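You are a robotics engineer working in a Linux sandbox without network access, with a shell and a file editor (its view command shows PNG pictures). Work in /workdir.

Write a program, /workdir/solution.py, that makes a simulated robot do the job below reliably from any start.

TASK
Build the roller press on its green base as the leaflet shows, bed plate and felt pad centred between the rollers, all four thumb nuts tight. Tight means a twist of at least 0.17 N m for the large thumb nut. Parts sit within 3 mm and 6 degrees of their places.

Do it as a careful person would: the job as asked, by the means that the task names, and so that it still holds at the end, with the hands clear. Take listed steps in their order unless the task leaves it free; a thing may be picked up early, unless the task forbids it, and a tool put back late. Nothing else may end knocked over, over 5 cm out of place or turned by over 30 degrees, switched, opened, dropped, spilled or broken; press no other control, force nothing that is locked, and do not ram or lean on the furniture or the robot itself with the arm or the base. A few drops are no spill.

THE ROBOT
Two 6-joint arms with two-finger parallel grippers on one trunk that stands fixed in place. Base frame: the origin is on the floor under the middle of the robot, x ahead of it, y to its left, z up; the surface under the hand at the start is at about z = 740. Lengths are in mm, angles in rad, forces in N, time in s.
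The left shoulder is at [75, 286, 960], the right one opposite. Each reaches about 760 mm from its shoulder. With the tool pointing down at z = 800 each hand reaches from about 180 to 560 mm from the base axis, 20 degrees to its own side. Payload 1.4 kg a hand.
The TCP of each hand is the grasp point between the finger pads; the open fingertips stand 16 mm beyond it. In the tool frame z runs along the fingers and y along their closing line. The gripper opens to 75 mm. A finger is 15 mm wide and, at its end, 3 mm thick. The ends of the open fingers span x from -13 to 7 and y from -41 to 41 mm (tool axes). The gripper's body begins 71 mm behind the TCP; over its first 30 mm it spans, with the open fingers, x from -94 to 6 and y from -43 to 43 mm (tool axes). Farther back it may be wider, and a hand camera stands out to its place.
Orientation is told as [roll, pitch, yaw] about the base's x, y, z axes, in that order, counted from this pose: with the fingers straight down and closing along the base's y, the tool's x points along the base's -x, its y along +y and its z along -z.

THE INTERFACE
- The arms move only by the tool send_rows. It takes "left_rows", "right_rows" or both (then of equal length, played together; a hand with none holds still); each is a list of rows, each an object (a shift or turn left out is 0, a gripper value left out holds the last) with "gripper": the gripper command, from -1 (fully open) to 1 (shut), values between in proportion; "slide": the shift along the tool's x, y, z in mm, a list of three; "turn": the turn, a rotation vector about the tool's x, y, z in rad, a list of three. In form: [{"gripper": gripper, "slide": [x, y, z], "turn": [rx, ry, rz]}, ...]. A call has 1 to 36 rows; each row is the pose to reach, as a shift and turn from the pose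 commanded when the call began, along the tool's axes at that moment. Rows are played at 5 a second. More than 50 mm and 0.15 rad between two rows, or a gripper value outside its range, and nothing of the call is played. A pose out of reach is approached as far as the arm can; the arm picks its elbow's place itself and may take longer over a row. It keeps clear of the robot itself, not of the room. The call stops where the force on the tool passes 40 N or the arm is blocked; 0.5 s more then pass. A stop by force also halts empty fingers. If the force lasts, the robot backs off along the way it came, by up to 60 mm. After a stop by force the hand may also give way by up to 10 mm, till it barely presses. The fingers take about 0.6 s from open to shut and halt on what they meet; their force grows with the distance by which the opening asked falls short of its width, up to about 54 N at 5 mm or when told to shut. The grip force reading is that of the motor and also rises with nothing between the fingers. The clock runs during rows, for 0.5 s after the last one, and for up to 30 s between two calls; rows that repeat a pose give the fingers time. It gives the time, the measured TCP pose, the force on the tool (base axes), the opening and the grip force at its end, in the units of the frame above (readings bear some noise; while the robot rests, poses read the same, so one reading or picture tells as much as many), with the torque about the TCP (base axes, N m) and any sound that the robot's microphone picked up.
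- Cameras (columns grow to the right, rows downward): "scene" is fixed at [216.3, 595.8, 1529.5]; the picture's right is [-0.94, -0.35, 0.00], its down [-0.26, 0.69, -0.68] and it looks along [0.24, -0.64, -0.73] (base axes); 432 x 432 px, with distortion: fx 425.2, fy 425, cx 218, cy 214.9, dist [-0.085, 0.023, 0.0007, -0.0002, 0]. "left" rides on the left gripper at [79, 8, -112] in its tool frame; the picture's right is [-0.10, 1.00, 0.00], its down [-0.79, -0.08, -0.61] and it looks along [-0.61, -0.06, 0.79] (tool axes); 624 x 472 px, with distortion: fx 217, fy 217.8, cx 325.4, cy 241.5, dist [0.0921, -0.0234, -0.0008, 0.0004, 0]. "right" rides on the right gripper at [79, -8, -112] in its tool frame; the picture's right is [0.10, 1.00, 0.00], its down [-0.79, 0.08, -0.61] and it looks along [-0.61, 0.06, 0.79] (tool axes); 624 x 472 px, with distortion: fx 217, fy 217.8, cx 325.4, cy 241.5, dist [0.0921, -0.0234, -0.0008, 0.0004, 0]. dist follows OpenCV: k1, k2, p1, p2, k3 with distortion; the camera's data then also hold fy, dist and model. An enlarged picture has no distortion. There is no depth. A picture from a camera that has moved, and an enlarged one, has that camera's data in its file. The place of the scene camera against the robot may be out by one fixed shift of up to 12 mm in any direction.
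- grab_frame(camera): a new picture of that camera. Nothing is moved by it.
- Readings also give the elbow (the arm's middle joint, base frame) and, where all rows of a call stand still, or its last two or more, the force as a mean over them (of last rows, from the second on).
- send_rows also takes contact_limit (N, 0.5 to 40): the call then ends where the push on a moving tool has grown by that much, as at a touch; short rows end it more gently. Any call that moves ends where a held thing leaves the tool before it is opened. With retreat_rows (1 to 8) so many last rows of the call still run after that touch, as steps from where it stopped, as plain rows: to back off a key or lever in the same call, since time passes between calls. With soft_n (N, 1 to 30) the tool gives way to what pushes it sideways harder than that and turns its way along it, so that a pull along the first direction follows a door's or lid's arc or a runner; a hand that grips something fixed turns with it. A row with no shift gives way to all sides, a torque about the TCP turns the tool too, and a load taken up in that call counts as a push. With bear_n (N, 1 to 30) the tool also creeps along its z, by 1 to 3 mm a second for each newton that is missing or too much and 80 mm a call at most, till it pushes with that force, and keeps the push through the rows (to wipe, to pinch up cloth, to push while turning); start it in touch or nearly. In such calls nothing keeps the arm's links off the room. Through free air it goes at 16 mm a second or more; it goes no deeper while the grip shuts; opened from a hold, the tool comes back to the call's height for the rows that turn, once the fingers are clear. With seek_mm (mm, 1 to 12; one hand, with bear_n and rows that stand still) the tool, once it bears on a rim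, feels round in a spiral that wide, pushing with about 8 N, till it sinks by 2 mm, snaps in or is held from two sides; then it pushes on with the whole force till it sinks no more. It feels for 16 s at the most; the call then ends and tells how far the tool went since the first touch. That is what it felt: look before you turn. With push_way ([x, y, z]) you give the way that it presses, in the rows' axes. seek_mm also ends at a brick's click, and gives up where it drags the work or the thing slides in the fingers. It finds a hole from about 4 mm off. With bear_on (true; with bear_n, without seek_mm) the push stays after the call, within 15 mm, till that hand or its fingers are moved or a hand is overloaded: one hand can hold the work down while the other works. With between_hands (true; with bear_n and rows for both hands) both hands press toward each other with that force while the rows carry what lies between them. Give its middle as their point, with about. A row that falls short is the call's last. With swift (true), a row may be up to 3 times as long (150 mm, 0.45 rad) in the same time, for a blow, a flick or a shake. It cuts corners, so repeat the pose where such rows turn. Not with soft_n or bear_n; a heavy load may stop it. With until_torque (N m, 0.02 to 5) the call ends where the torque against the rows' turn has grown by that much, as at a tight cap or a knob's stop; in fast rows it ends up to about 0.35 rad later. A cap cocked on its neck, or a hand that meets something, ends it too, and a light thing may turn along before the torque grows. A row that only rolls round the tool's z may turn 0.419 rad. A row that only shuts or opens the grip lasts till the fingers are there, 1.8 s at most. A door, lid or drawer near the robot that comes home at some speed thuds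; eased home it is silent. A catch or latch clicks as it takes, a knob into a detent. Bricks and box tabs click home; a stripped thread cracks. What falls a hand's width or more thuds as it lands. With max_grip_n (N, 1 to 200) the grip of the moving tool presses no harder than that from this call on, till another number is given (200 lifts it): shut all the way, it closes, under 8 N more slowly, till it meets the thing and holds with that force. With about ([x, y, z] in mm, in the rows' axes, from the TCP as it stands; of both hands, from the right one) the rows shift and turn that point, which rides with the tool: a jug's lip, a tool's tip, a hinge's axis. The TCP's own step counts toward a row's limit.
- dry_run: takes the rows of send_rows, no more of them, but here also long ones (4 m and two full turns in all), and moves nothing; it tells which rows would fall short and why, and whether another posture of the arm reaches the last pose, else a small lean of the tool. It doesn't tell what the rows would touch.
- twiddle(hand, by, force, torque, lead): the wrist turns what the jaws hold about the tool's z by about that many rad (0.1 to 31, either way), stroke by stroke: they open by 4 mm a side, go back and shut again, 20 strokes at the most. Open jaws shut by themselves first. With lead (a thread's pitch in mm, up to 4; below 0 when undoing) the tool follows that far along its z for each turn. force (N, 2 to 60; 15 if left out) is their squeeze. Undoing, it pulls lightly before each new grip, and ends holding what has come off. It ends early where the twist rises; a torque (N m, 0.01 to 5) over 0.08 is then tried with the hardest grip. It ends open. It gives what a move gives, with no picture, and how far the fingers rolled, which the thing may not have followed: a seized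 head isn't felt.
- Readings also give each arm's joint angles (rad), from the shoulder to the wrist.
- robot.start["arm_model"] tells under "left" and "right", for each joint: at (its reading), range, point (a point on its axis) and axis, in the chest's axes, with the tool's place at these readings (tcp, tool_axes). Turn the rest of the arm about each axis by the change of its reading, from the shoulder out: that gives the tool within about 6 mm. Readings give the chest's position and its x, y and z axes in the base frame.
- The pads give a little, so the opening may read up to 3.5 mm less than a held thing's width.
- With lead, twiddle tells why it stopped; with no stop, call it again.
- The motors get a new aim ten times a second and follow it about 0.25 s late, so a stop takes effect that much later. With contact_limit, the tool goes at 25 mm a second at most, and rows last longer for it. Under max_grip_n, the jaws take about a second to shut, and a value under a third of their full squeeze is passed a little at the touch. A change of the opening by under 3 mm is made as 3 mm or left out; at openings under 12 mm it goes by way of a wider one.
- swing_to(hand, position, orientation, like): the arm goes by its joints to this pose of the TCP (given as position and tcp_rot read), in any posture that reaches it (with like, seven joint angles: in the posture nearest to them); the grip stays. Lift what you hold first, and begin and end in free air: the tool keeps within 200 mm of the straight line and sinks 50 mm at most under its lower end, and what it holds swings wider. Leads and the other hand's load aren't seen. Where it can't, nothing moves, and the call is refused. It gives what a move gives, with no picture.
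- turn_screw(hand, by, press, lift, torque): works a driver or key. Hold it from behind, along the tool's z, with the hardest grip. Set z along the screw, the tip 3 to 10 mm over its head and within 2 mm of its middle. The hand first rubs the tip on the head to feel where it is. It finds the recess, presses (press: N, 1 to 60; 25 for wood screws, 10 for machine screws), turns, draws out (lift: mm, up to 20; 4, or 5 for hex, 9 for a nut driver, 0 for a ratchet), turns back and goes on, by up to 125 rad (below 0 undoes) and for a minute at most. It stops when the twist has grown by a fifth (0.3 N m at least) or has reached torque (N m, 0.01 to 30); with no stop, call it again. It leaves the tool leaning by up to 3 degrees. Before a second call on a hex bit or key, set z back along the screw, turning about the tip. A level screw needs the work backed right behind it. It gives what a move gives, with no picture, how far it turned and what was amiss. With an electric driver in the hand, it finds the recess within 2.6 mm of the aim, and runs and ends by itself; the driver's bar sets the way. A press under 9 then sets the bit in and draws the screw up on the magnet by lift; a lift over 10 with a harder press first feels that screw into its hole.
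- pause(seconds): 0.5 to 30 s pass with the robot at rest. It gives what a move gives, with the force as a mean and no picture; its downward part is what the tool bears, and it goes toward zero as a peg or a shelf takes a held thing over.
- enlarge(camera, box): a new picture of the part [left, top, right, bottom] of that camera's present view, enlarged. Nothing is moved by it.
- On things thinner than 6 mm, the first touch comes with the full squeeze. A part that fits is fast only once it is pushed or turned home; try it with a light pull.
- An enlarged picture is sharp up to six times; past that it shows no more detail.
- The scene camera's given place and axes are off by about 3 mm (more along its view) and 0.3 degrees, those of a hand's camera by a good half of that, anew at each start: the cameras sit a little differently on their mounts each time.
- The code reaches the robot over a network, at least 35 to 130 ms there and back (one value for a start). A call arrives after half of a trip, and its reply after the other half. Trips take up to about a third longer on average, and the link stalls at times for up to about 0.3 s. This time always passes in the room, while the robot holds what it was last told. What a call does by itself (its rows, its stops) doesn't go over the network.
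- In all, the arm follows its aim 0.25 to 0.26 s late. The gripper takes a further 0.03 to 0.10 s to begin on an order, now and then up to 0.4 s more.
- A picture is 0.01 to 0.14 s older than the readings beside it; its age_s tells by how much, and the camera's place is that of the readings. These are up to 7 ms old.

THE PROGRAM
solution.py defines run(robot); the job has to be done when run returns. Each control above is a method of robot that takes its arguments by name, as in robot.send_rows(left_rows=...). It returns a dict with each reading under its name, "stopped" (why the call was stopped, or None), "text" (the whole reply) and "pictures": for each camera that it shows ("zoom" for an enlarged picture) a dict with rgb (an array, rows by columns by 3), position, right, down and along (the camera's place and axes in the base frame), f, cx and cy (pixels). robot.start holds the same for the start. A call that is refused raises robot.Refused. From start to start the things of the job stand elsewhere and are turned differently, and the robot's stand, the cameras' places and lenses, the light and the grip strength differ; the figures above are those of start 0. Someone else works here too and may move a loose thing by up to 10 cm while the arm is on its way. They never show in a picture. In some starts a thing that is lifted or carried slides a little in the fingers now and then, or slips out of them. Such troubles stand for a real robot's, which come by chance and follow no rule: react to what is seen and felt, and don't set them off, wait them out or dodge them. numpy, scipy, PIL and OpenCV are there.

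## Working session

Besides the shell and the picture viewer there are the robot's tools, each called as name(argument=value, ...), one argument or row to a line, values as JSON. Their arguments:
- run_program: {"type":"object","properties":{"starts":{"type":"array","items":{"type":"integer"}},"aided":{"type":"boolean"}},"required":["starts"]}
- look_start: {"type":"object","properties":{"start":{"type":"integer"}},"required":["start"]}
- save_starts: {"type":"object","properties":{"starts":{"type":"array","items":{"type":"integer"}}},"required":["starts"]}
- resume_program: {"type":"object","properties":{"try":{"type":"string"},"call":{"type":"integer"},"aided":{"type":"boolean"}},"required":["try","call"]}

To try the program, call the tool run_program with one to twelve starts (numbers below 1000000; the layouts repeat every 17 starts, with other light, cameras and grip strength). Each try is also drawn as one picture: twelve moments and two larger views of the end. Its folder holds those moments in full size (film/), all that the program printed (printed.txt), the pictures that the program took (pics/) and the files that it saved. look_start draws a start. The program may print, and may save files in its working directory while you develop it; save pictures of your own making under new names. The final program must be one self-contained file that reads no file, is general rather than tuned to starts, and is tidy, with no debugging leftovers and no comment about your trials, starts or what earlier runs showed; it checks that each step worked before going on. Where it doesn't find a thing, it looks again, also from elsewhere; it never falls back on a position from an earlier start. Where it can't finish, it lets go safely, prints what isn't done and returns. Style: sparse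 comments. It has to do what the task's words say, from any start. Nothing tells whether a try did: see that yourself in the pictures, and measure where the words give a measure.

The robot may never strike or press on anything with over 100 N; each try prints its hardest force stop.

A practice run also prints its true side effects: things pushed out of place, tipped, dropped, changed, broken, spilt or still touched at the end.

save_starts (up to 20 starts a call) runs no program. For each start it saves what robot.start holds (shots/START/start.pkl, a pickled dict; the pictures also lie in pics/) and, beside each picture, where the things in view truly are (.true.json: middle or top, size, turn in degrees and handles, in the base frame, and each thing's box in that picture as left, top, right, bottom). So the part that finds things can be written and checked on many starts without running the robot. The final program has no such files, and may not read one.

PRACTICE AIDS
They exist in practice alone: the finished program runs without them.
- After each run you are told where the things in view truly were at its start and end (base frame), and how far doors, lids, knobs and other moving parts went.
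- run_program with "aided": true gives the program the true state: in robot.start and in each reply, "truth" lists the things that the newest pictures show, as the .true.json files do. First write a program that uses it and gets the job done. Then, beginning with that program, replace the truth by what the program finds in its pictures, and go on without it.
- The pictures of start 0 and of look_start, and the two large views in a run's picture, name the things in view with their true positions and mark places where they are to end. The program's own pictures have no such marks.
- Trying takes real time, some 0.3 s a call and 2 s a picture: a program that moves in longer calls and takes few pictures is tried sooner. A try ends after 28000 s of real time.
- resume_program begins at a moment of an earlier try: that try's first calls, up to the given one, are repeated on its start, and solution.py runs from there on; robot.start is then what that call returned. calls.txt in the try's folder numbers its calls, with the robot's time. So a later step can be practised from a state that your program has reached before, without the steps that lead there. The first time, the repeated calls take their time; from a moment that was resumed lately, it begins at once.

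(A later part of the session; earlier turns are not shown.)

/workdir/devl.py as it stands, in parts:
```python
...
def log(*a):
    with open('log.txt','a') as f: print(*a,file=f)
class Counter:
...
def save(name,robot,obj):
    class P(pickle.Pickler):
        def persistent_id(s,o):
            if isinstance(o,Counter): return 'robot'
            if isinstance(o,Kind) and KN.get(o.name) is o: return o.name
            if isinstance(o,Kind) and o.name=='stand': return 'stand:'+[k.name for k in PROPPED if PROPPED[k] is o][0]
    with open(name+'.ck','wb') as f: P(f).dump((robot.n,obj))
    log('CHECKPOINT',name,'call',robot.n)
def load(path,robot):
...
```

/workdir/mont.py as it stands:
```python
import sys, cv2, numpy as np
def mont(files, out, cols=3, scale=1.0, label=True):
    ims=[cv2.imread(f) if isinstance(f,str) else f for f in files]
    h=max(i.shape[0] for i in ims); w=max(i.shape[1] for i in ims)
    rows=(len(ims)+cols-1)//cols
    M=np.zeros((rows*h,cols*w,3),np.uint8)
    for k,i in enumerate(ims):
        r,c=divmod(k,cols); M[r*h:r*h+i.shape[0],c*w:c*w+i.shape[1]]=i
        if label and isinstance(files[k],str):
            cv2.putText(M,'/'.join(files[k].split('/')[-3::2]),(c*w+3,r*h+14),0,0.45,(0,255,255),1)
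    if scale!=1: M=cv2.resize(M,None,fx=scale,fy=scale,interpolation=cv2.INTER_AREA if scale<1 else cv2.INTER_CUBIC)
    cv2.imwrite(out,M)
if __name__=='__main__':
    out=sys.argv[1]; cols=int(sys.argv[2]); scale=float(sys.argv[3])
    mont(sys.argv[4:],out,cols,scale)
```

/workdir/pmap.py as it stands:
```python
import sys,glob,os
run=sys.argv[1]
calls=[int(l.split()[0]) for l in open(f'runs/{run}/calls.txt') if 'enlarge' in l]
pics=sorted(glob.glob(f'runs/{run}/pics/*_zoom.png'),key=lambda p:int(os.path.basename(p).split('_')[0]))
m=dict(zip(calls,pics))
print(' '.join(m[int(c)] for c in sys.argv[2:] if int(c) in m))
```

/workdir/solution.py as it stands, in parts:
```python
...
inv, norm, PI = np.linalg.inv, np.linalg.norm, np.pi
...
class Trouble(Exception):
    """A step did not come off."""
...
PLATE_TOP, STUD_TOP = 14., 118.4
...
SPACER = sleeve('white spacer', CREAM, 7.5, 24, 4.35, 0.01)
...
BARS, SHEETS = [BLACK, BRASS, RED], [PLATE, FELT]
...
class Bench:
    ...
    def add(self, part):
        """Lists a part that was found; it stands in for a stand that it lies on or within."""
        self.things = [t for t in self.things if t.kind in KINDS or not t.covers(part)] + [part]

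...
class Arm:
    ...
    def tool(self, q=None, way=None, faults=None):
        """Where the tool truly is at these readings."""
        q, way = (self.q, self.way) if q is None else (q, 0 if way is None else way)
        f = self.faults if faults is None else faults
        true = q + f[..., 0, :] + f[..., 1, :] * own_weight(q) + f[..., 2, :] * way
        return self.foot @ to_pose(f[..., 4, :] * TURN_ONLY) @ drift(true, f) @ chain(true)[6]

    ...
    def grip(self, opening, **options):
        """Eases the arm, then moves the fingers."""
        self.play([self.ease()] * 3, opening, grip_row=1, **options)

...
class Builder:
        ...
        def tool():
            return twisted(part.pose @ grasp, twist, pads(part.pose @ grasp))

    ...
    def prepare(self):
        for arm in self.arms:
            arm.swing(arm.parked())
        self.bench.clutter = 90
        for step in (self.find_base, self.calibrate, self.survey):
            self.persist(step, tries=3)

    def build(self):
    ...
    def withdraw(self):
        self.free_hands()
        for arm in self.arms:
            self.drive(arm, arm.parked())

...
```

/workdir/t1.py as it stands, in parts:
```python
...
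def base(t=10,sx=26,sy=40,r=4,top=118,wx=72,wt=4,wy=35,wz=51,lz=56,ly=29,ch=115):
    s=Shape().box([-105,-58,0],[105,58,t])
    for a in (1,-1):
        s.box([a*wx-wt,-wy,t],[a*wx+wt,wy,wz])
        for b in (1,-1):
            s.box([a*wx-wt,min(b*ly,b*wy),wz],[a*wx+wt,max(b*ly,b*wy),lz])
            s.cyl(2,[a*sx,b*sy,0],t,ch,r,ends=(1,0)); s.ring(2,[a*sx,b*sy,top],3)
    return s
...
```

```bash
cd /workdir && awk '$1>100 && $1<330' runs/053_start1033/calls.txt | awk '{printf "%s:%s:%s ", $1,$2,substr($4,1,2)}' | fold -w 220; echo; python mont.py tmp/m1.png 6 0.42 $(python pmap.py 053_start1033 $(seq 140 330))
```

```text
101:244.5:en 102:245.0:en 103:248.1:en 104:255.0:se 105:258.8:se 106:259.0:en 107:261.4:se 108:261.6:en 109:261.9:en 110:268.6:se 111:268.8:en 112:269.1:en 113:271.9:en 114:276.0:en 115:279.6:se 116:279.8:en 117:280.1:en
 118:287.0:se 119:287.2:en 120:289.1:se 121:290.6:se 122:292.2:se 123:293.7:se 124:295.3:se 125:297.2:se 126:297.4:en 127:303.1:se 128:303.2:en 129:305.7:se 130:307.1:se 131:309.2:se 132:313.4:se 133:313.6:en 134:315.9:s
e 135:317.3:se 136:319.2:se 137:320.6:se 138:325.5:se 139:325.6:en 140:327.9:se 141:328.9:se 142:330.8:se 143:332.4:se 144:334.5:se 145:339.9:se 146:341.6:se 147:343.1:se 148:345.4:se 149:347.7:se 150:352.3:se 151:355.7:
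se 152:355.8:en 153:362.4:se 154:362.6:en 155:365.1:se 156:366.7:se 157:368.2:se 158:370.1:se 159:370.2:en 160:373.6:se 161:374.4:sw 162:375.9:se 163:377.5:se 164:377.7:en 165:378.3:en 166:380.0:se 167:381.0:se 168:382.7
:se 169:384.6:se 170:392.4:se 171:399.5:se 172:401.2:se 173:403.0:se 174:404.7:se 175:406.2:se 176:409.0:se 177:409.2:en 178:415.3:se 179:415.4:en 180:417.8:se 181:419.2:se 182:420.9:se 183:422.8:se 184:424.7:se 185:424.
9:en 186:430.3:se 187:430.4:en 188:433.1:se 189:434.6:se 190:436.0:se 191:437.5:se 192:439.5:se 193:445.0:se 194:451.3:se 195:451.4:en 196:453.5:se 197:454.9:se 198:457.2:se 199:458.6:se 200:460.1:se 201:461.6:se 202:463
.4:se 203:463.6:en 204:468.2:se 205:469.9:se 206:470.1:en 207:470.6:en 208:472.2:se 209:473.2:se 210:474.7:se 211:475.8:se 212:477.2:se 213:478.3:se 214:486.2:se 215:493.3:se 216:494.8:se 217:494.9:en 218:495.4:en 219:49
6.7:se 220:498.1:se 221:499.2:se 222:500.2:se 223:501.7:se 224:502.7:se 225:504.2:se 226:505.6:se 227:506.7:se 228:507.7:se 229:515.6:se 230:522.6:se 231:524.1:se 232:524.2:en 233:524.8:en 234:525.9:se 235:527.0:se 236:5
28.1:se 237:529.1:se 238:530.2:se 239:531.2:se 240:532.3:se 241:533.3:se 242:534.4:se 243:535.5:se 244:543.3:se 245:550.2:se 246:551.8:se 247:552.0:en 248:552.5:en 249:553.7:se 250:554.8:se 251:556.2:se 252:557.7:se 253:
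559.1:se 254:560.2:se 255:561.7:se 256:562.7:se 257:563.8:se 258:571.6:se 259:578.5:se 260:579.9:se 261:580.1:en 262:580.6:en 263:581.8:se 264:582.9:se 265:584.0:se 266:585.6:se 267:587.0:se 268:588.1:se 269:589.2:se 270
:590.2:se 271:591.3:se 272:592.3:se 273:600.2:se 274:607.2:se 275:608.7:se 276:608.9:en 277:609.4:en 278:610.6:se 279:611.6:se 280:612.7:se 281:613.7:se 282:614.9:se 283:616.3:se 284:617.4:se 285:618.5:se 286:619.5:se 28
7:620.6:se 288:628.4:se 289:635.3:se 290:636.9:se 291:637.1:en 292:637.6:en 293:639.4:se 294:640.5:se 295:641.5:se 296:643.2:se 297:644.3:se 298:645.4:se 299:646.9:se 300:647.9:se 301:649.0:se 302:650.4:se 303:651.5:se 3
04:652.5:se 305:653.6:se 306:654.6:se 307:662.7:se 308:670.2:se 309:671.6:se 310:673.5:se 311:674.7:sw 312:677.8:se 313:680.0:se 314:681.6:se 315:682.6:se 316:683.7:se 317:685.4:se 318:687.4:se 319:694.7:se 320:694.9:en 
321:696.8:se 322:698.3:se 323:700.8:se 324:701.7:sw 325:703.4:se 326:703.5:en 327:703.8:en 328:711.6:se 329:711.8:en 
```

View /workdir/tmp/m1.png

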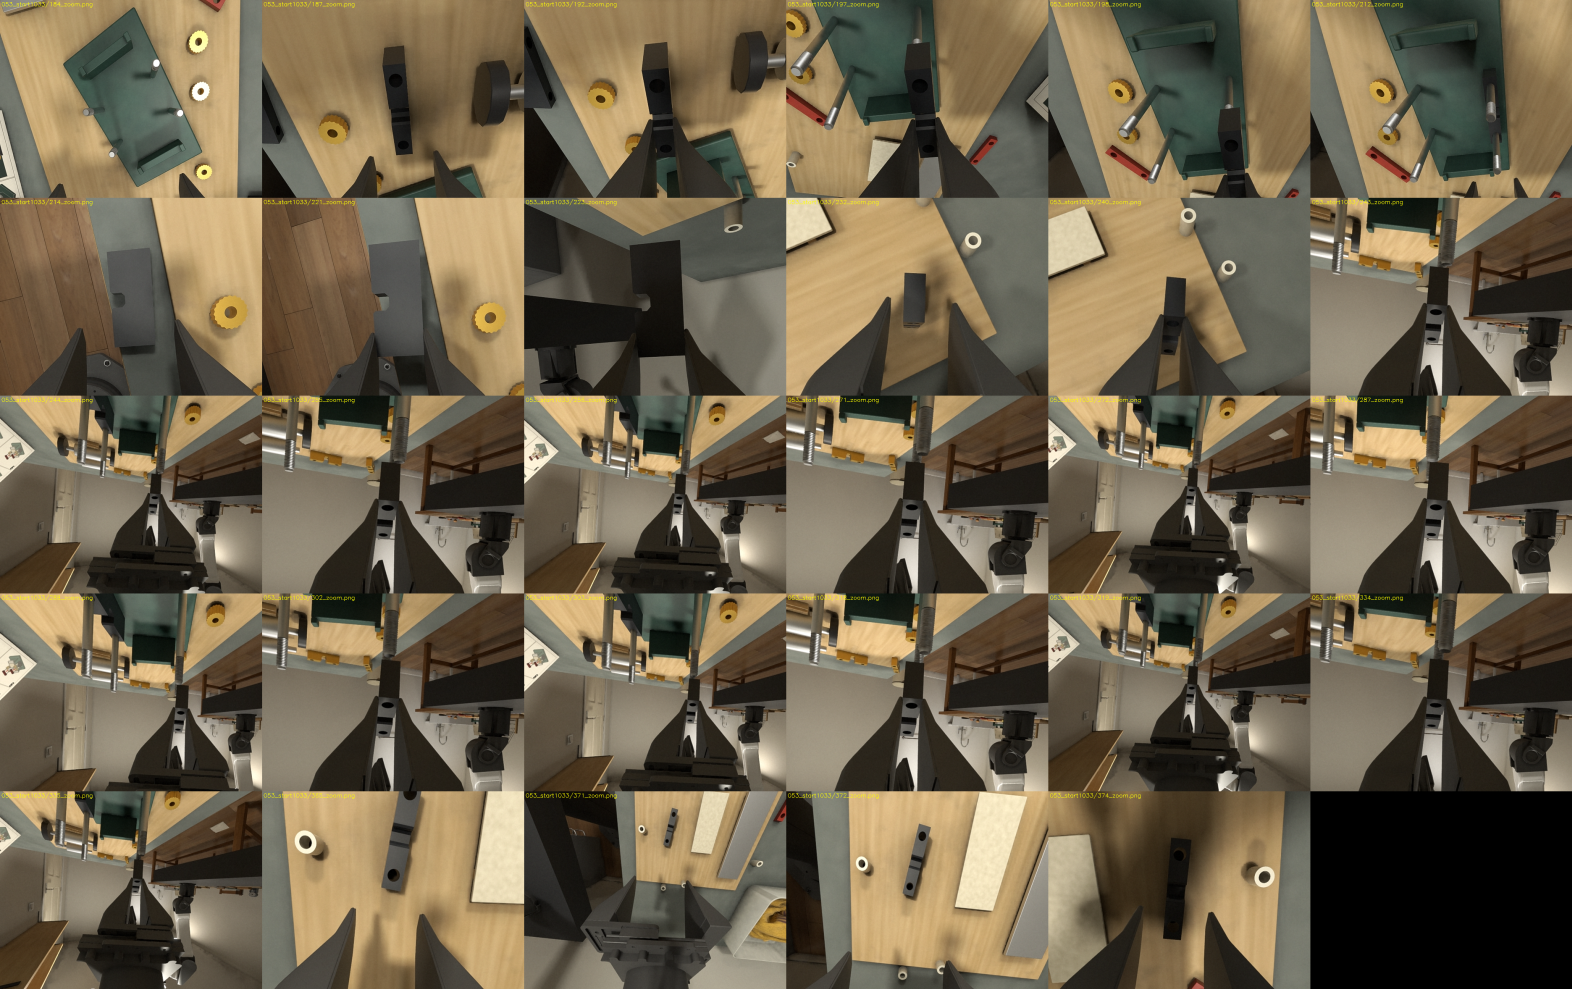

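```bash
cd /workdir && grep -n "def describe" -A8 src/*.py; python - <<'E'
import glob,re,collections
rows=[]
for f in sorted(glob.glob('/workdir/runs/0[4-5]*/log.txt')):
    cur=None;name=''
    for l in open(f):
        if l.startswith('STEP'): name=l.split(None,2)[2][:12] if 'deliver' in l else ''
        if l.startswith(' plan') and name:
            cur=[f.split('/')[-2],name,l.strip()[-60:],0,0]; rows.append(cur)
        if cur and l.startswith('   entered'): cur[3]+=1
        if cur and 'WIGGLED' in l: cur[4]+=1
print(len(rows))
for r in rows:
    m=re.findall(r'>\s*(\d+)',r[2])
    if r[3]>1 or m and int(m[-1])>42: print(r)
E
```

```text
src/a_geometry.py:22:def describe(moves):
src/a_geometry.py-23-    f = lambda s, i: '%.0f°/%.2f' % (np.degrees(np.arccos(-s.tools[i][2, 2])), arm.solve(s.tools[i])[2])
src/a_geometry.py-24-    o = []
src/a_geometry.py-25-    for arm, s0, i0, s1, i1 in moves:
src/a_geometry.py-26-        o.append('%s w%.0f/%.0f%s %s>%s%s' % (arm.name[0], s0.widths[i0], s0.openings[i0], ' skew%.2f' % s0.skews[i0] if s0.skews[i0] else '', f(s0, i0), f(s1, i1), ' d%d' % s1.drop if s1.drop is not None else ' @%s' % s1.pose[:3, 3].round()))
src/a_geometry.py-27-    return '; '.join(o)
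src/a_geometry.py-28-
src/a_geometry.py-29-
src/a_geometry.py-30-def note(*words):
381
['042_start0', 'black saddle', '50°/2.76 @[ 400. -360.  785.]; r w14/38 40°/1.89>50°/1.92 d0', 0, 0]
['042_start0', 'black saddle', '50°/2.76 @[ 400. -360.  785.]; r w14/38 40°/1.89>50°/1.92 d0', 0, 0]
['042_start0', 'black saddle', '50°/2.76 @[ 400. -360.  785.]; r w14/38 40°/1.89>50°/1.92 d0', 0, 0]
['042_start0', 'black saddle', '50°/2.76 @[ 400. -360.  785.]; r w14/38 40°/1.89>50°/1.92 d0', 3, 3]
['042_start1', 'black saddle', '61>60°/2.89 @[385. 225. 785.]; l w14/38 30°/1.59>60°/2.32 d0', 0, 0]
['042_start1', 'black saddle', 'plan 5.29 [387.5 225.2 785. ] l w14/38 30°/1.58>60°/2.32 d0', 3, 3]
['042_start1', 'press bed pl', '585.4 -207.5  758.9] r w56/75 skew-0.26 50°/1.04>50°/1.86 d0', 1, 1]
['042_start1', 'hard felt pa', ' 10.46 [ 493.  -184.8  756.9] r w54/75 50°/1.42>50°/1.85 d10', 0, 0]
['042_start1', 'white spacer', 'an 6.97 [ 362.9 -346.5  761.3] r w15/39 40°/2.16>40°/1.31 d0', 4, 3]
['042_start1', 'white spacer', 'an 3.71 [ 344.4 -282.   761.2] r w15/39 30°/1.97>30°/1.45 d0', 2, 2]
['042_start1', 'plain steel ', 'plan 2.78 [518.1 338.3 773.1] l w30/54 10°/1.31>10°/1.47 d0', 3, 2]
['042_start1', 'large thumb ', 'plan 1.24 [445.4 298.2 756. ] l w23/47 10°/1.39>10°/1.40 d7', 2, 1]
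['042_start1', 'large thumb ', 'an 1.48 [ 399.4 -238.7  756. ] r w23/47 20°/1.49>20°/1.19 d7', 6, 6]
['042_start1', 'large thumb ', 'an 1.48 [ 366.1 -121.1  756. ] r w23/47 20°/1.51>20°/1.19 d7', 2, 1]
['042_start10', 'hard felt pa', ' 10.47 [ 471.8 -157.3  757.5] r w54/75 50°/1.67>50°/1.57 d10', 0, 0]
['042_start10', 'brass saddle', 'plan 1.45 [308.3 422.1 760.7] l w14/38 20°/2.39>20°/1.41 d0', 2, 3]
['042_start10', 'brass saddle', 'plan 1.52 [398.5 375.  759.3] l w14/38 20°/1.78>20°/1.89 d0', 2, 1]
['042_start13', 'black saddle', '60°/1.02 @[ 370. -180.  785.]; r w14/38 40°/2.44>50°/1.29 d0', 0, 0]
['042_start13', 'black saddle', 'an 5.46 [ 371.5 -175.4  785. ] r w14/38 40°/2.42>50°/1.29 d0', 0, 0]
['042_start13', 'black saddle', '7 [394.6 274.5 785. ] l w14/53 skew0.50 31°/1.42>60°/2.48 d0', 0, 0]
['042_start13', 'black saddle', '45>20°/1.35 @[400. 285. 785.]; l w14/38 40°/2.32>50°/2.36 d0', 0, 0]
['042_start14', 'press bed pl', '625.  -116.8  759.8] r w56/75 skew-0.26 51°/0.79>50°/1.67 d0', 1, 1]
['042_start14', 'white spacer', 'an 7.81 [ 686.5 -126.5  752.3] r w15/39 50°/1.07>50°/1.71 d0', 1, 0]
['042_start14', 'brass saddle', 'plan 1.94 [429.3 474.5 759.8] l w14/38 20°/1.13>20°/1.56 d0', 3, 2]
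['042_start14', 'brass saddle', '60°/1.37 @[ 445. -135.  785.]; l w14/38 40°/1.14>50°/2.18 d0', 1, 1]
['042_start15', 'black saddle', 'plan 3.77 [278.6 317.6 763.1] l w14/38 9°/2.15>20°/1.65 d3', 2, 1]
['042_start15', 'black saddle', '50°/2.11 @[ 340. -240.  785.]; r w14/38 30°/1.35>60°/1.59 d0', 0, 0]
['042_start15', 'black saddle', 'an 6.09 [ 340.5 -239.2  785. ] r w14/38 30°/1.34>60°/1.59 d0', 1, 0]
['042_start15', 'press bed pl', '569.4 -165.9  758.9] r w56/75 skew-0.15 51°/1.09>50°/1.29 d0', 1, 0]
['042_start15', 'hard felt pa', ' 10.48 [ 477.6 -144.4  758.4] r w54/75 50°/1.61>50°/1.27 d10', 0, 0]
['042_start15', 'white spacer', 'an 8.68 [ 494.8 -227.1  761.3] r w15/39 50°/2.00>50°/1.28 d6', 6, 7]
['042_start15', 'white spacer', 'plan 4.4 [362.5 -74.9 761.2] l w15/39 10°/1.13>10°/1.33 d0', 2, 3]
['042_start15', 'brass saddle', 'plan 1.94 [307.1 420.8 759.4] l w14/38 30°/1.55>30°/1.66 d0', 2, 2]
['042_start15', 'red bar 1256', '.11>0°/1.69 @[355. -90. 754.]; l w14/38 10°/1.33>10°/1.48 d3', 2, 1]
['042_start3', 'press bed pl', 'an 9.84 [ 579.  -135.3  759.8] r w56/75 51°/0.84>50°/1.36 d0', 1, 1]
['042_start3', 'hard felt pa', ' 10.47 [ 486.8 -108.7  758.2] r w54/75 50°/1.63>50°/1.35 d10', 0, 0]
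['042_start5', 'press bed pl', 'an 8.32 [ 523.9 -181.4  758.8] r w56/75 51°/1.27>50°/1.66 d0', 0, 0]
['042_start6', 'black saddle', '22>50°/2.00 @[310. 315. 785.]; l w14/38 30°/1.57>60°/2.39 d0', 1, 0]
['042_start6', 'press bed pl', 'an 7.94 [ 505.2 -125.4  758.9] l w56/75 49°/1.13>50°/2.12 d0', 2, 2]
['042_start6', 'hard felt pa', ' 10.73 [ 410.6 -102.5  755.4] r w54/75 50°/2.03>50°/1.86 d10', 0, 0]
['042_start6', 'white spacer', 'an 6.76 [ 300.7 -207.5  761. ] l w15/39 30°/1.19>30°/1.96 d0', 3, 3]
['042_start6', 'brass saddle', 'plan 1.79 [341.7 467.2 759.5] l w14/38 30°/2.02>30°/1.84 d0', 2, 2]
['044_start0', 'black saddle', '50°/2.75 @[ 400. -360.  785.]; r w14/38 40°/1.89>50°/1.92 d0', 0, 0]
['044_start0', 'black saddle', 'an 5.23 [ 401.3 -361.9  785. ] r w14/38 40°/1.89>50°/1.92 d0', 3, 3]
['044_start0', 'press bed pl', '624.3 -269.1  759.7] r w56/75 skew-0.26 50°/0.61>50°/1.78 d0', 1, 1]
['044_start0', 'white spacer', 'an 7.43 [ 685.3 -309.4  752.3] r w15/39 40°/1.04>40°/1.71 d0', 3, 3]
['044_start0', 'large thumb ', 'plan 1.47 [406.1 -93.3 755.9] r w23/47 30°/1.32>30°/1.31 d7', 2, 2]
['044_start11', 'black saddle', 'plan 3.45 [239.  245.4 762.5] l w14/38 9°/2.32>20°/1.78 d3', 2, 2]
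['044_start11', 'press bed pl', 'lan 7.6 [ 533.8 -157.4  762.1] r w56/75 42°/1.19>40°/1.59 d0', 3, 2]
['044_start12', 'black saddle', 'plan 4.71 [313.3 182.  761.3] l w14/38 20°/2.47>10°/1.24 d0', 6, 7]
['044_start12', 'black saddle', '60°/0.78 @[ 385. -195.  785.]; r w14/38 40°/2.45>50°/1.77 d0', 1, 0]
['044_start12', 'press bed pl', '614.6 -155.3  759.7] r w56/75 skew-0.20 50°/0.91>50°/1.66 d0', 1, 1]
['044_start12', 'white spacer', 'an 6.94 [ 406.7 -270.7  761.3] r w15/39 40°/2.34>40°/1.01 d3', 2, 3]
['044_start12', 'white spacer', 'an 7.98 [ 459.4 -184.9  761.2] l w15/39 50°/1.26>50°/2.18 d3', 2, 6]
['044_start12', 'white spacer', 'lan 8.3 [ 567.7 -246.9  761.3] r w15/39 50°/1.93>50°/1.18 d3', 6, 8]
['044_start12', 'white spacer', 'an 3.78 [ 523.1 -226.6  761.2] r w15/39 20°/1.47>20°/1.39 d0', 2, 2]
['044_start12', 'white spacer', 'plan 6.15 [421.5 479.5 756.5] l w15/39 50°/2.54>40°/2.10 d6', 6, 7]
['044_start12', 'red bar 1774', 'plan 6.6 [385.7 -78.  753. ] l w14/38 10°/1.04>10°/1.14 d10', 4, 4]
['044_start12', 'red bar 1930', 'plan 14.99 [651.6  90.4 752.9] l w14/38 39°/0.71>40°/1.95 d6', 6, 6]
['044_start14', 'black saddle', 'plan 3.8 [340.1 223.8 763.8] l w14/38 23°/2.45>10°/1.73 d0', 3, 3]
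['044_start14', 'press bed pl', '624.6 -118.9  760.7] r w56/75 skew-0.26 50°/1.01>50°/1.66 d0', 1, 1]
['044_start14', 'white spacer', 'an 7.85 [ 686.4 -128.8  752.2] r w15/39 50°/1.08>50°/1.70 d0', 3, 5]
['044_start15', 'black saddle', '40°/1.73 @[ 340. -240.  785.]; r w14/38 30°/1.36>60°/1.58 d0', 0, 0]
['044_start15', 'black saddle', ' 310.5 -256.6  765.8] r w14/53 skew0.50 50°/2.78>50°/1.47 d0', 1, 1]
['044_start15', 'press bed pl', 'an 9.87 [ 569.  -165.4  759.2] r w56/75 50°/0.98>50°/1.28 d0', 1, 1]
['044_start15', 'hard felt pa', ' 10.56 [ 477.  -144.2  758.2] r w54/75 50°/1.61>50°/1.26 d10', 0, 0]
['044_start15', 'white spacer', 'an 8.69 [ 458.1 -251.5  761.3] r w15/39 50°/2.44>50°/1.28 d6', 1, 1]
['044_start15', 'white spacer', 'an 5.81 [ 494.1 -227.   761.3] r w15/39 30°/1.76>30°/1.00 d3', 2, 2]
['044_start15', 'plain steel ', 'plan 2.77 [511.3 377.4 772.2] l w30/54 10°/1.31>10°/1.43 d0', 2, 1]
['044_start15', 'large thumb ', 'plan 1.26 [349.2 124.5 755.9] l w23/47 10°/2.07>10°/1.64 d7', 2, 2]
['044_start16', 'black saddle', '60°/2.71 @[ 445. -300.  785.]; r w14/38 40°/1.48>50°/1.96 d0', 3, 2]
['044_start16', 'press bed pl', '621.5 -211.8  759.6] r w56/75 skew-0.26 50°/0.91>50°/1.82 d0', 5, 5]
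['044_start16', 'white spacer', 'an 5.07 [ 504.1 -322.1  761.1] r w15/39 30°/1.70>30°/1.20 d3', 4, 3]
['044_start16', 'white spacer', 'lan 3.9 [ 433.4 -232.1  761.3] r w15/39 30°/1.32>30°/1.43 d0', 2, 1]
['044_start16', 'red bar 1349', 'n 5.73 [ 493.3 -101.4  754. ] r w14/38 10°/1.23>10°/1.10 d10', 2, 1]
['044_start16', 'large thumb ', 'plan 1.54 [429.9 -95.4 755.9] r w23/47 20°/1.77>20°/1.15 d7', 2, 1]
['044_start2', 'press bed pl', '628.1 -211.6  759.2] r w56/75 skew-0.26 50°/0.80>50°/1.77 d0', 1, 0]
['044_start2', 'white spacer', 'an 3.21 [ 434.6 -232.9  761.1] r w15/39 10°/1.39>10°/1.33 d0', 2, 2]
['044_start2', 'white spacer', 'an 7.67 [ 701.2 -276.8  752.3] r w15/39 50°/1.17>50°/1.66 d0', 1, 0]
['044_start2', 'red bar 906.', 'an 9.05 [ 400.6 -131.   753.9] r w14/38 30°/2.00>30°/1.02 d3', 2, 2]
['044_start4', 'black saddle', 'plan 4.34 [349.2 266.9 765. ] l w14/38 10°/2.26>10°/1.26 d0', 4, 4]
['044_start4', 'plain steel ', 'plan 2.36 [473.2 364.6 774.1] l w30/54 1°/1.38>0°/1.29 d0', 2, 1]
['044_start4', 'large thumb ', 'plan 1.29 [283.9 108.4 756.1] l w23/47 10°/1.94>10°/1.18 d7', 2, 2]
['044_start7', 'press bed pl', ' [579.2 -68.2 758.6] r w56/75 skew-0.12 51°/1.06>50°/1.20 d0', 1, 1]
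['044_start7', 'hard felt pa', 'lan 10.69 [484.3 -47.1 757.6] r w54/75 50°/1.60>50°/1.18 d10', 0, 0]
['044_start7', 'white spacer', 'an 7.25 [ 510.7 -132.2  761.2] l w15/39 50°/1.26>50°/2.48 d0', 3, 4]
['044_start7', 'white spacer', 'an 7.76 [ 495.6 -188.3  761.2] l w15/39 50°/1.07>50°/2.51 d0', 4, 5]
['044_start7', 'brass saddle', 'plan 1.44 [399.1 485.  759.4] l w14/38 20°/1.39>20°/1.45 d0', 6, 6]
['044_start7', 'large thumb ', 'plan 1.3 [359.9 279.9 756. ] l w23/47 10°/2.33>10°/1.60 d7', 2, 1]
['044_start8', 'press bed pl', 'an 8.02 [ 522.3 -243.9  758.9] r w56/75 51°/1.18>50°/1.91 d0', 5, 4]
['044_start9', 'black saddle', '23>50°/2.46 @[310. 315. 785.]; l w14/38 30°/1.63>60°/1.97 d0', 1, 0]
['044_start9', 'black saddle', '64>50°/2.46 @[310. 315. 785.]; l w14/38 30°/1.63>60°/2.38 d0', 1, 0]
['044_start9', 'press bed pl', 'an 8.17 [ 509.5 -127.3  759. ] l w56/75 49°/1.06>50°/2.11 d0', 1, 1]
['044_start9', 'large thumb ', 'plan 1.27 [293.9 167.2 755.9] l w23/47 10°/2.39>10°/1.37 d7', 4, 3]
['045_start11', 'black saddle', '05>60°/2.91 @[370. 345. 785.]; l w14/38 40°/2.24>50°/1.53 d0', 2, 2]
['045_start11', 'white spacer', 'an 7.59 [ 275.7 -261.4  761.2] l w15/39 40°/1.14>40°/1.89 d0', 7, 11]
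['045_start11', 'white spacer', 'an 5.49 [ 404.2 -243.8  761.1] r w15/39 40°/2.07>40°/0.99 d0', 7, 10]
['045_start11', 'plain steel ', 'plan 2.87 [467.5 370.1 771.6] l w30/54 10°/1.59>10°/1.27 d0', 2, 1]
['052_start114', 'large thumb ', 'plan 1.25 [395.3 282.7 756. ] l w23/47 10°/1.75>10°/1.32 d7', 2, 2]
```

```bash
cd /workdir && cat > x4.py <<'E'
import sys; sys.path.insert(0,'/workdir')
from devl import *
press.show=lambda *a:None
done=set()
def slip(arm,w):
    kind=arm.held.kind; done.add(kind); arm.grip(w); arm.pinch=0.; log('LET GO',kind.name)
    raise Trouble(f'the {kind.name} slipped out of the fingers')
@guarded
def run(robot):
    robot=Counter(robot); b=Builder(robot)
    line,release=Arm.line,Builder.release
    def line2(arm,*a,**k):
        if arm.held and arm.held.kind in BARS+[SPACER] and arm.held.kind not in done:
            p=(inv(b.base.pose)@arm.tool()@arm.held.pose)[:3,3]
            if norm(p[:2])<55 and p[2]-arm.held.kind.half[2]<STUD_TOP-6: slip(arm,arm.width+8)
        return line(arm,*a,**k)
    def release2(self,arm,part,opening,height):
        if part.kind not in done and norm((arm.tool()@arm.held.pose-b.base.pose)[:2,3])<55: slip(arm,min(opening,arm.width+5))
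        return release(self,arm,part,opening,height)
    Arm.line,Builder.release=line2,release2
    try:
        b.prepare(); save('p',robot,b)
        b.build(); log('DONE',b.arms[0].reply['clock'],list(b.tight.values()))
    except Trouble as t: log('GAVE UP',t)
    b.withdraw()
E
cp x4.py solution.py
```

```text
(no output)
```

run_program(
  starts=[1022,1040],
)

```text
start 1022: the program ran to its end; ended at 2302 s after 1213 calls; force stops 0; side effects: none; picture: runs/054_start1022/film.png
truly, at the start (base frame, mm): green press base middle [555.0, 40.0, 808.0], turned -90.0 degrees; black saddle middle [406.0, 216.0, 765.0], turned -177.0 degrees; brass saddle middle [357.0, 375.0, 759.0], turned 33.0 degrees; red bar middle [395.0, -140.0, 754.0], turned -90.0 degrees; black saddle middle [365.0, 115.0, 765.0], turned -86.0 degrees; brass saddle middle [457.0, 393.0, 759.0], turned -9.0 degrees; red bar middle [461.0, -164.0, 754.0], turned -60.0 degrees; drive roller middle [570.0, 226.0, 773.0], turned -90.0 degrees; press bed plate middle [620.0, -225.0, 761.0], turned -90.0 degrees; hard felt pad middle [528.0, -200.0, 759.0], turned -90.0 degrees; plain steel roller middle [570.0, 319.0, 773.0], turned -90.0 degrees; white spacer middle [427.0, -241.0, 761.0], turned -157.0 degrees; white spacer middle [460.0, -244.0, 761.0], turned -101.0 degrees; white spacer middle [693.0, -292.0, 752.0], turned 36.0 degrees; white spacer middle [518.0, -290.0, 761.0], turned -45.0 degrees; large thumb nut middle [405.0, 127.0, 756.0], turned -90.0 degrees
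truly, at the end (base frame, mm): green press base middle [421.0, 68.0, 808.0], turned -91.0 degrees; black saddle middle [379.0, 68.0, 779.0], turned 89.0 degrees; brass saddle middle [464.0, 67.0, 829.0], turned 89.0 degrees; red bar middle [463.0, 68.0, 844.0], turned 89.0 degrees; black saddle middle [463.0, 67.0, 779.0], turned -91.0 degrees; brass saddle middle [379.0, 69.0, 829.0], turned -92.0 degrees; red bar middle [379.0, 68.0, 844.0], turned 88.0 degrees; drive roller middle [420.0, 67.0, 789.0], turned -91.0 degrees; press bed plate middle [421.0, 67.0, 808.0], turned -91.0 degrees; hard felt pad middle [422.0, 67.0, 814.0], turned -91.0 degrees; plain steel roller middle [421.0, 68.0, 831.0], turned -91.0 degrees; white spacer middle [379.0, 43.0, 807.0], turned 83.0 degrees; white spacer middle [463.0, 93.0, 807.0], turned -55.0 degrees; white spacer middle [380.0, 95.0, 807.0], turned 53.0 degrees; white spacer middle [463.0, 41.0, 807.0], turned 0.0 degrees; large thumb nut middle [464.0, 93.0, 856.0], turned -25.0 degrees
Trying again: the large thumb nut is not where it was.
Trying again: the black saddle slipped out of the fingers.
Trying again: the drive roller slipped out of the fingers.
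Trying again: the press bed plate slipped out of the fingers.
Trying again: the hard felt pad slipped out of the fingers.
Trying again: the white spacer slipped out of the fingers.
Trying again: the brass saddle slipped out of the fingers.
Trying again: the plain steel roller slipped out of the fingers.
Trying again: the red bar slipped out of the fingers.
Trying again: the large thumb nut slipped out of the fingers.

start 1040: the program ran to its end; ended at 2047 s after 1056 calls; force stops 0; side effects: none; picture: runs/054_start1040/film.png
truly, at the start (base frame, mm): green press base middle [516.0, 145.0, 808.0], turned -89.0 degrees; black saddle middle [306.0, 77.0, 765.0], turned -70.0 degrees; brass saddle middle [348.0, 462.0, 759.0], turned -93.0 degrees; red bar middle [340.0, -66.0, 754.0], turned 106.0 degrees; black saddle middle [280.0, 420.0, 756.0], turned -92.0 degrees; brass saddle middle [398.0, 499.0, 759.0], turned 127.0 degrees; red bar middle [397.0, -40.0, 754.0], turned -90.0 degrees; drive roller middle [520.0, 326.0, 773.0], turned -90.0 degrees; press bed plate middle [570.0, -125.0, 761.0], turned -90.0 degrees; hard felt pad middle [478.0, -100.0, 759.0], turned -90.0 degrees; plain steel roller middle [520.0, 419.0, 773.0], turned -90.0 degrees; white spacer middle [472.0, -219.0, 761.0], turned -111.0 degrees; white spacer middle [510.0, -246.0, 761.0], turned -161.0 degrees; white spacer middle [334.0, -153.0, 761.0], turned 126.0 degrees; white spacer middle [412.0, -211.0, 761.0], turned -146.0 degrees; large thumb nut middle [355.0, 227.0, 756.0], turned -90.0 degrees
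truly, at the end (base frame, mm): green press base middle [449.0, 120.0, 808.0], turned -89.0 degrees; black saddle middle [406.0, 118.0, 779.0], turned -89.0 degrees; brass saddle middle [491.0, 122.0, 829.0], turned 91.0 degrees; red bar middle [491.0, 121.0, 844.0], turned -90.0 degrees; black saddle middle [490.0, 120.0, 779.0], turned -89.0 degrees; brass saddle middle [407.0, 119.0, 829.0], turned 91.0 degrees; red bar middle [407.0, 119.0, 844.0], turned -90.0 degrees; drive roller middle [447.0, 119.0, 789.0], turned -89.0 degrees; press bed plate middle [449.0, 121.0, 808.0], turned -88.0 degrees; hard felt pad middle [449.0, 120.0, 814.0], turned -90.0 degrees; plain steel roller middle [447.0, 121.0, 831.0], turned -89.0 degrees; white spacer middle [407.0, 93.0, 807.0], turned 156.0 degrees; white spacer middle [407.0, 145.0, 807.0], turned 126.0 degrees; white spacer middle [492.0, 95.0, 807.0], turned 158.0 degrees; white spacer middle [490.0, 148.0, 807.0], turned -95.0 degrees; large thumb nut middle [407.0, 93.0, 856.0], turned -129.0 degrees
Trying again: the black saddle slipped out of the fingers.
Trying again: the drive roller slipped out of the fingers.
Trying again: the press bed plate slipped out of the fingers.
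Trying again: the hard felt pad slipped out of the fingers.
Trying again: the white spacer slipped out of the fingers.
Trying again: the brass saddle slipped out of the fingers.
Trying again: the plain steel roller slipped out of the fingers.
Trying again: the red bar slipped out of the fingers.
Trying again: the large thumb nut slipped out of the fingers.
```

```bash
cd /workdir && cp tmp/final_B.py solution.py; for r in runs/054_*; do echo == $r; grep -E "LET GO|  seat |TROUBLE|DONE|GAVE|Error|USED|NOT FOUND|  look" $r/log.txt | cut -c1-150 | tail -70; done
```

```text
== runs/054_start1022
  look [593.8 360.6 749. ] False ['black s', 'black s', 'drive r', 'press b', 'hard fe'] 18
  look [423.8 360.6 749. ] False ['black s', 'black s', 'drive r', 'press b', 'hard fe'] 16
  look [423.8 140.6 749. ] False ['black s', 'black s', 'press b', 'hard fe', 'white s'] 13
  look [613.8 140.6 749. ] False ['black s', 'black s', 'press b', 'hard fe', 'white s'] 10
  look [ 593.8 -279.4  749. ] False ['black s', 'black s', 'press b', 'hard fe', 'white s'] 10
  look [ 423.8 -279.4  749. ] False ['black s', 'black s', 'white s'] 3
  look [423.8 -59.4 749. ] False ['black s', 'black s'] 2
  look [613.8 -59.4 749. ] False ['black s'] 1
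  look [613.8 -59.4 749. ] False ['black s'] 1
  look [423.8 -59.4 749. ] False ['black s'] 1
  look [ 423.8 -279.4  749. ] False ['black s'] 1
  look [ 593.8 -279.4  749. ] False ['black s'] 1
  look [613.8 140.6 749. ] False ['black s'] 1
  look [423.8 140.6 749. ] False ['black s'] 1
  look [423.8 360.6 749. ] False ['black s'] 1
  look [593.8 360.6 749. ] False ['black s'] 1
  look [620. 340. 749.] True ['black s'] 1
  look [530. 340. 749.] True ['black s'] 1
  look [620. 430. 749.] True ['black s'] 1
  look [530. 430. 749.] True ['black s'] 1
  look [620. 250. 749.] True ['black s'] 1
  look [710. 340. 749.] True ['black s'] 1
  look [685.5 172.3 750.6] True ['black s'] 1
  look [685.5 172.3 750.6] True ['black s'] 1
  look [530. 250. 749.] True ['black s'] 1
  look [710. 430. 749.] True ['black s'] 1
  look [440. 340. 749.] True ['black s'] 1
  look [710. 250. 749.] True ['black s'] 1
  look [440. 430. 749.] True ['black s'] 1
  look [440. 250. 749.] True ['black s'] 1
 TROUBLE the large thumb nut is not where it was
  look [404.2  68.8 749. ] True ['large t'] 1
LET GO black saddle
 TROUBLE the black saddle slipped out of the fingers
  seat 0.7
LET GO drive roller
 TROUBLE the drive roller slipped out of the fingers
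  seat 0.75
LET GO press bed plate
 TROUBLE the press bed plate slipped out of the fingers
  seat 0.53
LET GO hard felt pad
 TROUBLE the hard felt pad slipped out of the fingers
  seat 0.84
LET GO white spacer
 TROUBLE the white spacer slipped out of the fingers
  seat 1.0
LET GO brass saddle
 TROUBLE the brass saddle slipped out of the fingers
  seat 0.87
LET GO plain steel roller
 TROUBLE the plain steel roller slipped out of the fingers
  seat 0.64
LET GO red bar
 TROUBLE the red bar slipped out of the fingers
  seat 0.95
LET GO large thumb nut
 TROUBLE the large thumb nut slipped out of the fingers
  seat 0.91
DONE 2290.9 [0.54, 0.52, 0.48, 0.62]
USED 272 s 308 MB
== runs/054_start1040
  look [557.4 464.1 749. ] False ['black s', 'black s', 'drive r', 'press b', 'hard fe'] 18
  look [387.4 464.1 749. ] False ['black s', 'black s', 'drive r', 'press b', 'hard fe'] 15
  look [387.4 244.1 749. ] False ['black s', 'black s', 'drive r', 'press b', 'hard fe'] 14
  look [577.4 244.1 749. ] False ['black s', 'black s', 'drive r', 'press b', 'hard fe'] 11
  look [ 557.4 -175.9  749. ] False ['black s', 'black s', 'press b', 'hard fe', 'white s'] 10
  look [ 387.4 -175.9  749. ] False ['black s', 'black s', 'hard fe', 'white s', 'red bar'] 5
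  look [387.4  44.1 749. ] False ['black s', 'black s', 'hard fe'] 3
  look [577.4  44.1 749. ] False ['black s', 'black s', 'hard fe'] 3
  look [ 357.2 -278.5  750.8] True ['black s', 'black s', 'hard fe'] 3
  look [ 357.2 -278.5  750.8] True ['black s', 'black s', 'hard fe'] 3
  look [305.   76.7 765.4] True ['black s', 'black s'] 2
  look [577.4  44.1 749. ] False ['black s'] 1
  look [387.4  44.1 749. ] False ['black s'] 1
  look [ 387.4 -175.9  749. ] False ['black s'] 1
  look [ 557.4 -175.9  749. ] False ['black s'] 1
  look [577.4 244.1 749. ] False ['black s'] 1
  look [387.4 244.1 749. ] False ['black s'] 1
  look [387.4 464.1 749. ] False ['black s'] 1
  look [557.4 464.1 749. ] False ['black s'] 1
  look [530. 430. 749.] True ['black s'] 1
  look [530. 520. 749.] True ['black s'] 1
  look [620. 430. 749.] True ['black s'] 1
  look [620. 520. 749.] True ['black s'] 1
  look [440. 430. 749.] True ['black s'] 1
  look [530. 340. 749.] True ['black s'] 1
  look [440. 520. 749.] True ['black s'] 1
  look [620. 340. 749.] True ['black s'] 1
  look [440. 340. 749.] True ['black s'] 1
  look [350. 430. 749.] True ['black s'] 1
LET GO black saddle
 TROUBLE the black saddle slipped out of the fingers
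  seat 0.71
LET GO drive roller
 TROUBLE the drive roller slipped out of the fingers
  seat 0.68
LET GO press bed plate
 TROUBLE the press bed plate slipped out of the fingers
  seat 0.97
LET GO hard felt pad
 TROUBLE the hard felt pad slipped out of the fingers
  seat 0.67
LET GO white spacer
 TROUBLE the white spacer slipped out of the fingers
  seat 0.92
LET GO brass saddle
 TROUBLE the brass saddle slipped out of the fingers
  seat 0.76
LET GO plain steel roller
 TROUBLE the plain steel roller slipped out of the fingers
  seat 0.82
LET GO red bar
 TROUBLE the red bar slipped out of the fingers
  seat 0.9
LET GO large thumb nut
 TROUBLE the large thumb nut slipped out of the fingers
  seat 0.93
DONE 2036.2 [0.49, 0.53, 0.5, 0.5]
USED 285 s 310 MB
```

```bash
cd /workdir && ./lg 054_start1022 4 | sed -n '/STEP survey/,/STEP draw/p' | grep -E "look|black" | cut -c1-170 | head -70; grep CHECK runs/054_start1022/log.txt | head -5
```

```text
  look [593.8 360.6 749] False ['black s', 'black s', 'drive r', 'press b', 'hard fe'] 18
    blob [571 221] 178 ['black s', 'drive r', 'plain s', 'press b', 'hard fe'] 0.41 drive roller
    blob [572 313] 112 ['black s', 'brass s', 'white s', 'large t', 'drive r', 'plain s', 'press b', 'hard fe'] 0.48 plain steel roller
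    blob [719 219] 116 ['black s', 'white s', 'drive r', 'plain s', 'press b', 'hard fe'] 0.41 press bed plate
  look [423.8 360.6 749] False ['black s', 'black s', 'drive r', 'press b', 'hard fe'] 16
    blob [577 225] 169 ['black s', 'drive r', 'plain s', 'press b', 'hard fe'] 0.92 drive roller
    blob [571 315] 115 ['black s', 'white s', 'large t', 'plain s', 'press b', 'hard fe'] 0.71 plain steel roller
  look [423.8 140.6 749] False ['black s', 'black s', 'press b', 'hard fe', 'white s'] 13
    blob [400 212] 84 ['black s', 'white s', 'hard fe'] 0.07 white spacer
  look [613.8 140.6 749] False ['black s', 'black s', 'press b', 'hard fe', 'white s'] 10
    blob [716 163] 140 ['black s', 'white s', 'press b', 'hard fe'] 0.41 press bed plate
  look [593.8 -279.4 749] False ['black s', 'black s', 'press b', 'hard fe', 'white s'] 10
    blob [617 -231] 222 ['black s', 'press b', 'hard fe'] 0.75 press bed plate
    blob [684 -299] 43 ['black s', 'white s'] 0.82 white spacer
  look [423.8 -279.4 749] False ['black s', 'black s', 'white s'] 3
  look [423.8 -59.4 749] False ['black s', 'black s'] 2
    blob [370 93] 160 ['black s'] 0.64 black saddle
  look [613.8 -59.4 749] False ['black s'] 1
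    blob [721 -13] 161 ['black s'] 0.24 black saddle
  look [613.8 -59.4 749] False ['black s'] 1
  look [423.8 -59.4 749] False ['black s'] 1
  look [423.8 -279.4 749] False ['black s'] 1
  look [593.8 -279.4 749] False ['black s'] 1
  look [613.8 140.6 749] False ['black s'] 1
    blob [718 162] 130 ['black s'] 0.03 black saddle
    blob [721 38] 77 ['black s'] 0.17 black saddle
  look [423.8 140.6 749] False ['black s'] 1
  look [423.8 360.6 749] False ['black s'] 1
  look [593.8 360.6 749] False ['black s'] 1
    blob [719 256] 114 ['black s'] 0.24 black saddle
  look [620 340 749] True ['black s'] 1
    blob [721 285] 53 ['black s'] 0.39 black saddle
    blob [620 340] 300 ['black s'] 0.00 black saddle
  look [530 340 749] True ['black s'] 1
    blob [719 249] 138 ['black s'] 0.20 black saddle
    blob [530 340] 300 ['black s'] 0.00 black saddle
  look [620 430 749] True ['black s'] 1
    blob [619 430] 300 ['black s'] 0.26 black saddle
  look [530 430 749] True ['black s'] 1
    blob [530 430] 300 ['black s'] 0.35 black saddle
  look [620 250 749] True ['black s'] 1
    blob [719 194] 215 ['black s'] 0.29 black saddle
    blob [620 250] 300 ['black s'] 0.00 black saddle
  look [710 340 749] True ['black s'] 1
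    blob [721 220] 198 ['black s'] 0.41 black saddle
    blob [706 339] 300 ['black s'] 0.33 black saddle
  look [685.5 172.3 750.6] True ['black s'] 1
    blob [683 173] 300 ['black s'] 0.30 black saddle
  look [685.5 172.3 750.6] True ['black s'] 1
    blob [683 173] 300 ['black s'] 0.33 black saddle
  look [530 250 749] True ['black s'] 1
    blob [716 236] 100 ['black s'] 0.22 black saddle
    blob [530 250] 300 ['black s'] 0.00 black saddle
  look [710 430 749] True ['black s'] 1
    blob [718 282] 60 ['black s'] 0.22 black saddle
    blob [705 430] 300 ['black s'] 0.26 black saddle
  look [440 340 749] True ['black s'] 1
    blob [440 340] 300 ['black s'] -0.05 black saddle
  look [710 250 749] True ['black s'] 1
    blob [721 206] 237 ['black s'] 0.36 black saddle
    blob [707 252] 300 ['black s'] 0.35 black saddle
  look [440 430 749] True ['black s'] 1
    blob [440 430] 300 ['black s'] 0.25 black saddle
  look [440 250 749] True ['black s'] 1
    blob [440 250] 300 ['black s'] 0.88 black saddle
CHECKPOINT s0find_base call 4
CHECKPOINT s0calibrate call 43
CHECKPOINT s0survey call 174
CHECKPOINT p call 174
CHECKPOINT s0d call 273
```

```bash
cd /workdir && ./lg 054_start1040 4 | sed -n '/STEP survey/,/STEP draw/p' | grep -E "look|black" | cut -c1-170 | head -80; grep CHECK runs/054_start1040/log.txt | head -5
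```

```text
  look [557.4 464.1 749] False ['black s', 'black s', 'drive r', 'press b', 'hard fe'] 18
    blob [533 321] 128 ['black s', 'white s', 'drive r', 'plain s', 'press b', 'hard fe'] 0.41 drive roller
    blob [523 413] 112 ['black s', 'brass s', 'white s', 'large t', 'drive r', 'plain s', 'press b', 'hard fe'] 0.64 plain steel roller
  look [387.4 464.1 749] False ['black s', 'black s', 'drive r', 'press b', 'hard fe'] 15
    blob [476 321] 71 ['black s', 'white s', 'drive r', 'hard fe'] 0.24 black saddle
    blob [579 337] 81 ['black s', 'white s', 'hard fe'] 0.24 white spacer
  look [387.4 244.1 749] False ['black s', 'black s', 'drive r', 'press b', 'hard fe'] 14
    blob [554 315] 136 ['black s', 'white s', 'drive r', 'press b', 'hard fe'] 0.33 white spacer
    blob [294 97] 44 ['black s', 'white s'] 0.23 black saddle
  look [577.4 244.1 749] False ['black s', 'black s', 'drive r', 'press b', 'hard fe'] 11
    blob [528 330] 187 ['black s', 'drive r', 'press b', 'hard fe'] 0.78 drive roller
    blob [667 192] 98 ['black s', 'white s', 'press b', 'hard fe'] 0.36 white spacer
    blob [667 91] 51 ['black s'] 0.22 black saddle
  look [557.4 -175.9 749] False ['black s', 'black s', 'press b', 'hard fe', 'white s'] 10
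    blob [570 -127] 221 ['black s', 'press b', 'hard fe'] 0.65 press bed plate
  look [387.4 -175.9 749] False ['black s', 'black s', 'hard fe', 'white s', 'red bar'] 5
    blob [338 -275] 77 ['black s', 'white s', 'hard fe'] 0.41 black saddle
    blob [465 -274] 55 ['black s'] 0.21 black saddle
  look [387.4 44.1 749] False ['black s', 'black s', 'hard fe'] 3
    blob [314 65] 59 ['black s'] 0.41 black saddle
    blob [288 225] 51 ['black s'] 0.24 black saddle
  look [577.4 44.1 749] False ['black s', 'black s', 'hard fe'] 3
    blob [668 248] 221 ['black s', 'hard fe'] 0.35 hard felt pad
    blob [649 338] 52 ['black s'] 0.15 black saddle
  look [357.2 -278.5 750.8] True ['black s', 'black s', 'hard fe'] 3
    blob [357 -279] 300 ['black s', 'hard fe'] 0.32 black saddle
  look [357.2 -278.5 750.8] True ['black s', 'black s', 'hard fe'] 3
    blob [357 -279] 300 ['black s'] 0.22 black saddle
  look [305 76.7 765.4] True ['black s', 'black s'] 2
    blob [310 66] 78 ['black s'] 0.84 black saddle
    blob [305 77] 300 ['black s'] -0.05 black saddle
  look [577.4 44.1 749] False ['black s'] 1
    blob [666 226] 192 ['black s'] 0.23 black saddle
  look [387.4 44.1 749] False ['black s'] 1
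  look [387.4 -175.9 749] False ['black s'] 1
    blob [465 -285] 59 ['black s'] 0.00 black saddle
  look [557.4 -175.9 749] False ['black s'] 1
  look [577.4 244.1 749] False ['black s'] 1
    blob [666 300] 134 ['black s'] 0.24 black saddle
    blob [669 178] 131 ['black s'] 0.30 black saddle
  look [387.4 244.1 749] False ['black s'] 1
    blob [659 293] 109 ['black s'] 0.00 black saddle
  look [387.4 464.1 749] False ['black s'] 1
  look [557.4 464.1 749] False ['black s'] 1
  look [530 430 749] True ['black s'] 1
    blob [662 334] 47 ['black s'] 0.18 black saddle
    blob [530 432] 300 ['black s'] 0.00 black saddle
  look [530 520 749] True ['black s'] 1
    blob [530 520] 300 ['black s'] 0.00 black saddle
  look [620 430 749] True ['black s'] 1
    blob [673 281] 88 ['black s'] 0.25 black saddle
    blob [619 430] 300 ['black s'] 0.29 black saddle
  look [620 520 749] True ['black s'] 1
    blob [619 519] 300 ['black s'] 0.33 black saddle
  look [440 430 749] True ['black s'] 1
    blob [440 430] 300 ['black s'] 0.01 black saddle
  look [530 340 749] True ['black s'] 1
    blob [665 285] 173 ['black s'] 0.21 black saddle
    blob [296 384] 38 ['black s'] 0.23 black saddle
    blob [529 341] 300 ['black s'] 0.00 black saddle
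  look [440 520 749] True ['black s'] 1
    blob [440 520] 300 ['black s'] -0.33 black saddle
  look [620 340 749] True ['black s'] 1
    blob [671 296] 120 ['black s'] 0.36 black saddle
    blob [669 213] 36 ['black s'] 0.18 black saddle
    blob [619 340] 300 ['black s'] 0.34 black saddle
  look [440 340 749] True ['black s'] 1
    blob [440 340] 300 ['black s'] -0.05 black saddle
  look [350 430 749] True ['black s'] 1
    blob [284 414] 95 ['black s'] 0.83 black saddle
CHECKPOINT s0find_base call 4
CHECKPOINT s0calibrate call 41
CHECKPOINT s0survey call 192
CHECKPOINT p call 192
CHECKPOINT s0d call 212
```

```bash
cd /workdir && python - <<'E'
import glob,json,os,subprocess
for run,out in (('054_start1022','m1'),('054_start1040','m2')):
    fs=sorted(glob.glob(f'runs/{run}/pics/*_zoom.json'),key=lambda p:int(os.path.basename(p).split('_')[0]))
    wide=[f[:-4]+'png' for f in fs if json.load(open(f))['f']<235][:32]
    print(len(wide),[os.path.basename(w)[:3] for w in wide])
    subprocess.run(['python','mont.py',f'tmp/{out}.png','4','0.62']+wide[8:24])
E
```

```text
32 ['056', '059', '061', '063', '067', '070', '072', '074', '077', '087', '095', '101', '107', '119', '124', '127', '130', '133', '135', '137', '141', '145', '147', '150', '153', '157', '162', '165', '169', '173', '178', '181']
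32 ['058', '060', '064', '066', '070', '073', '075', '077', '080', '091', '098', '107', '118', '129', '138', '143', '150', '155', '160', '165', '168', '171', '175', '178', '183', '186', '188', '190', '195', '198', '202', '206']
```

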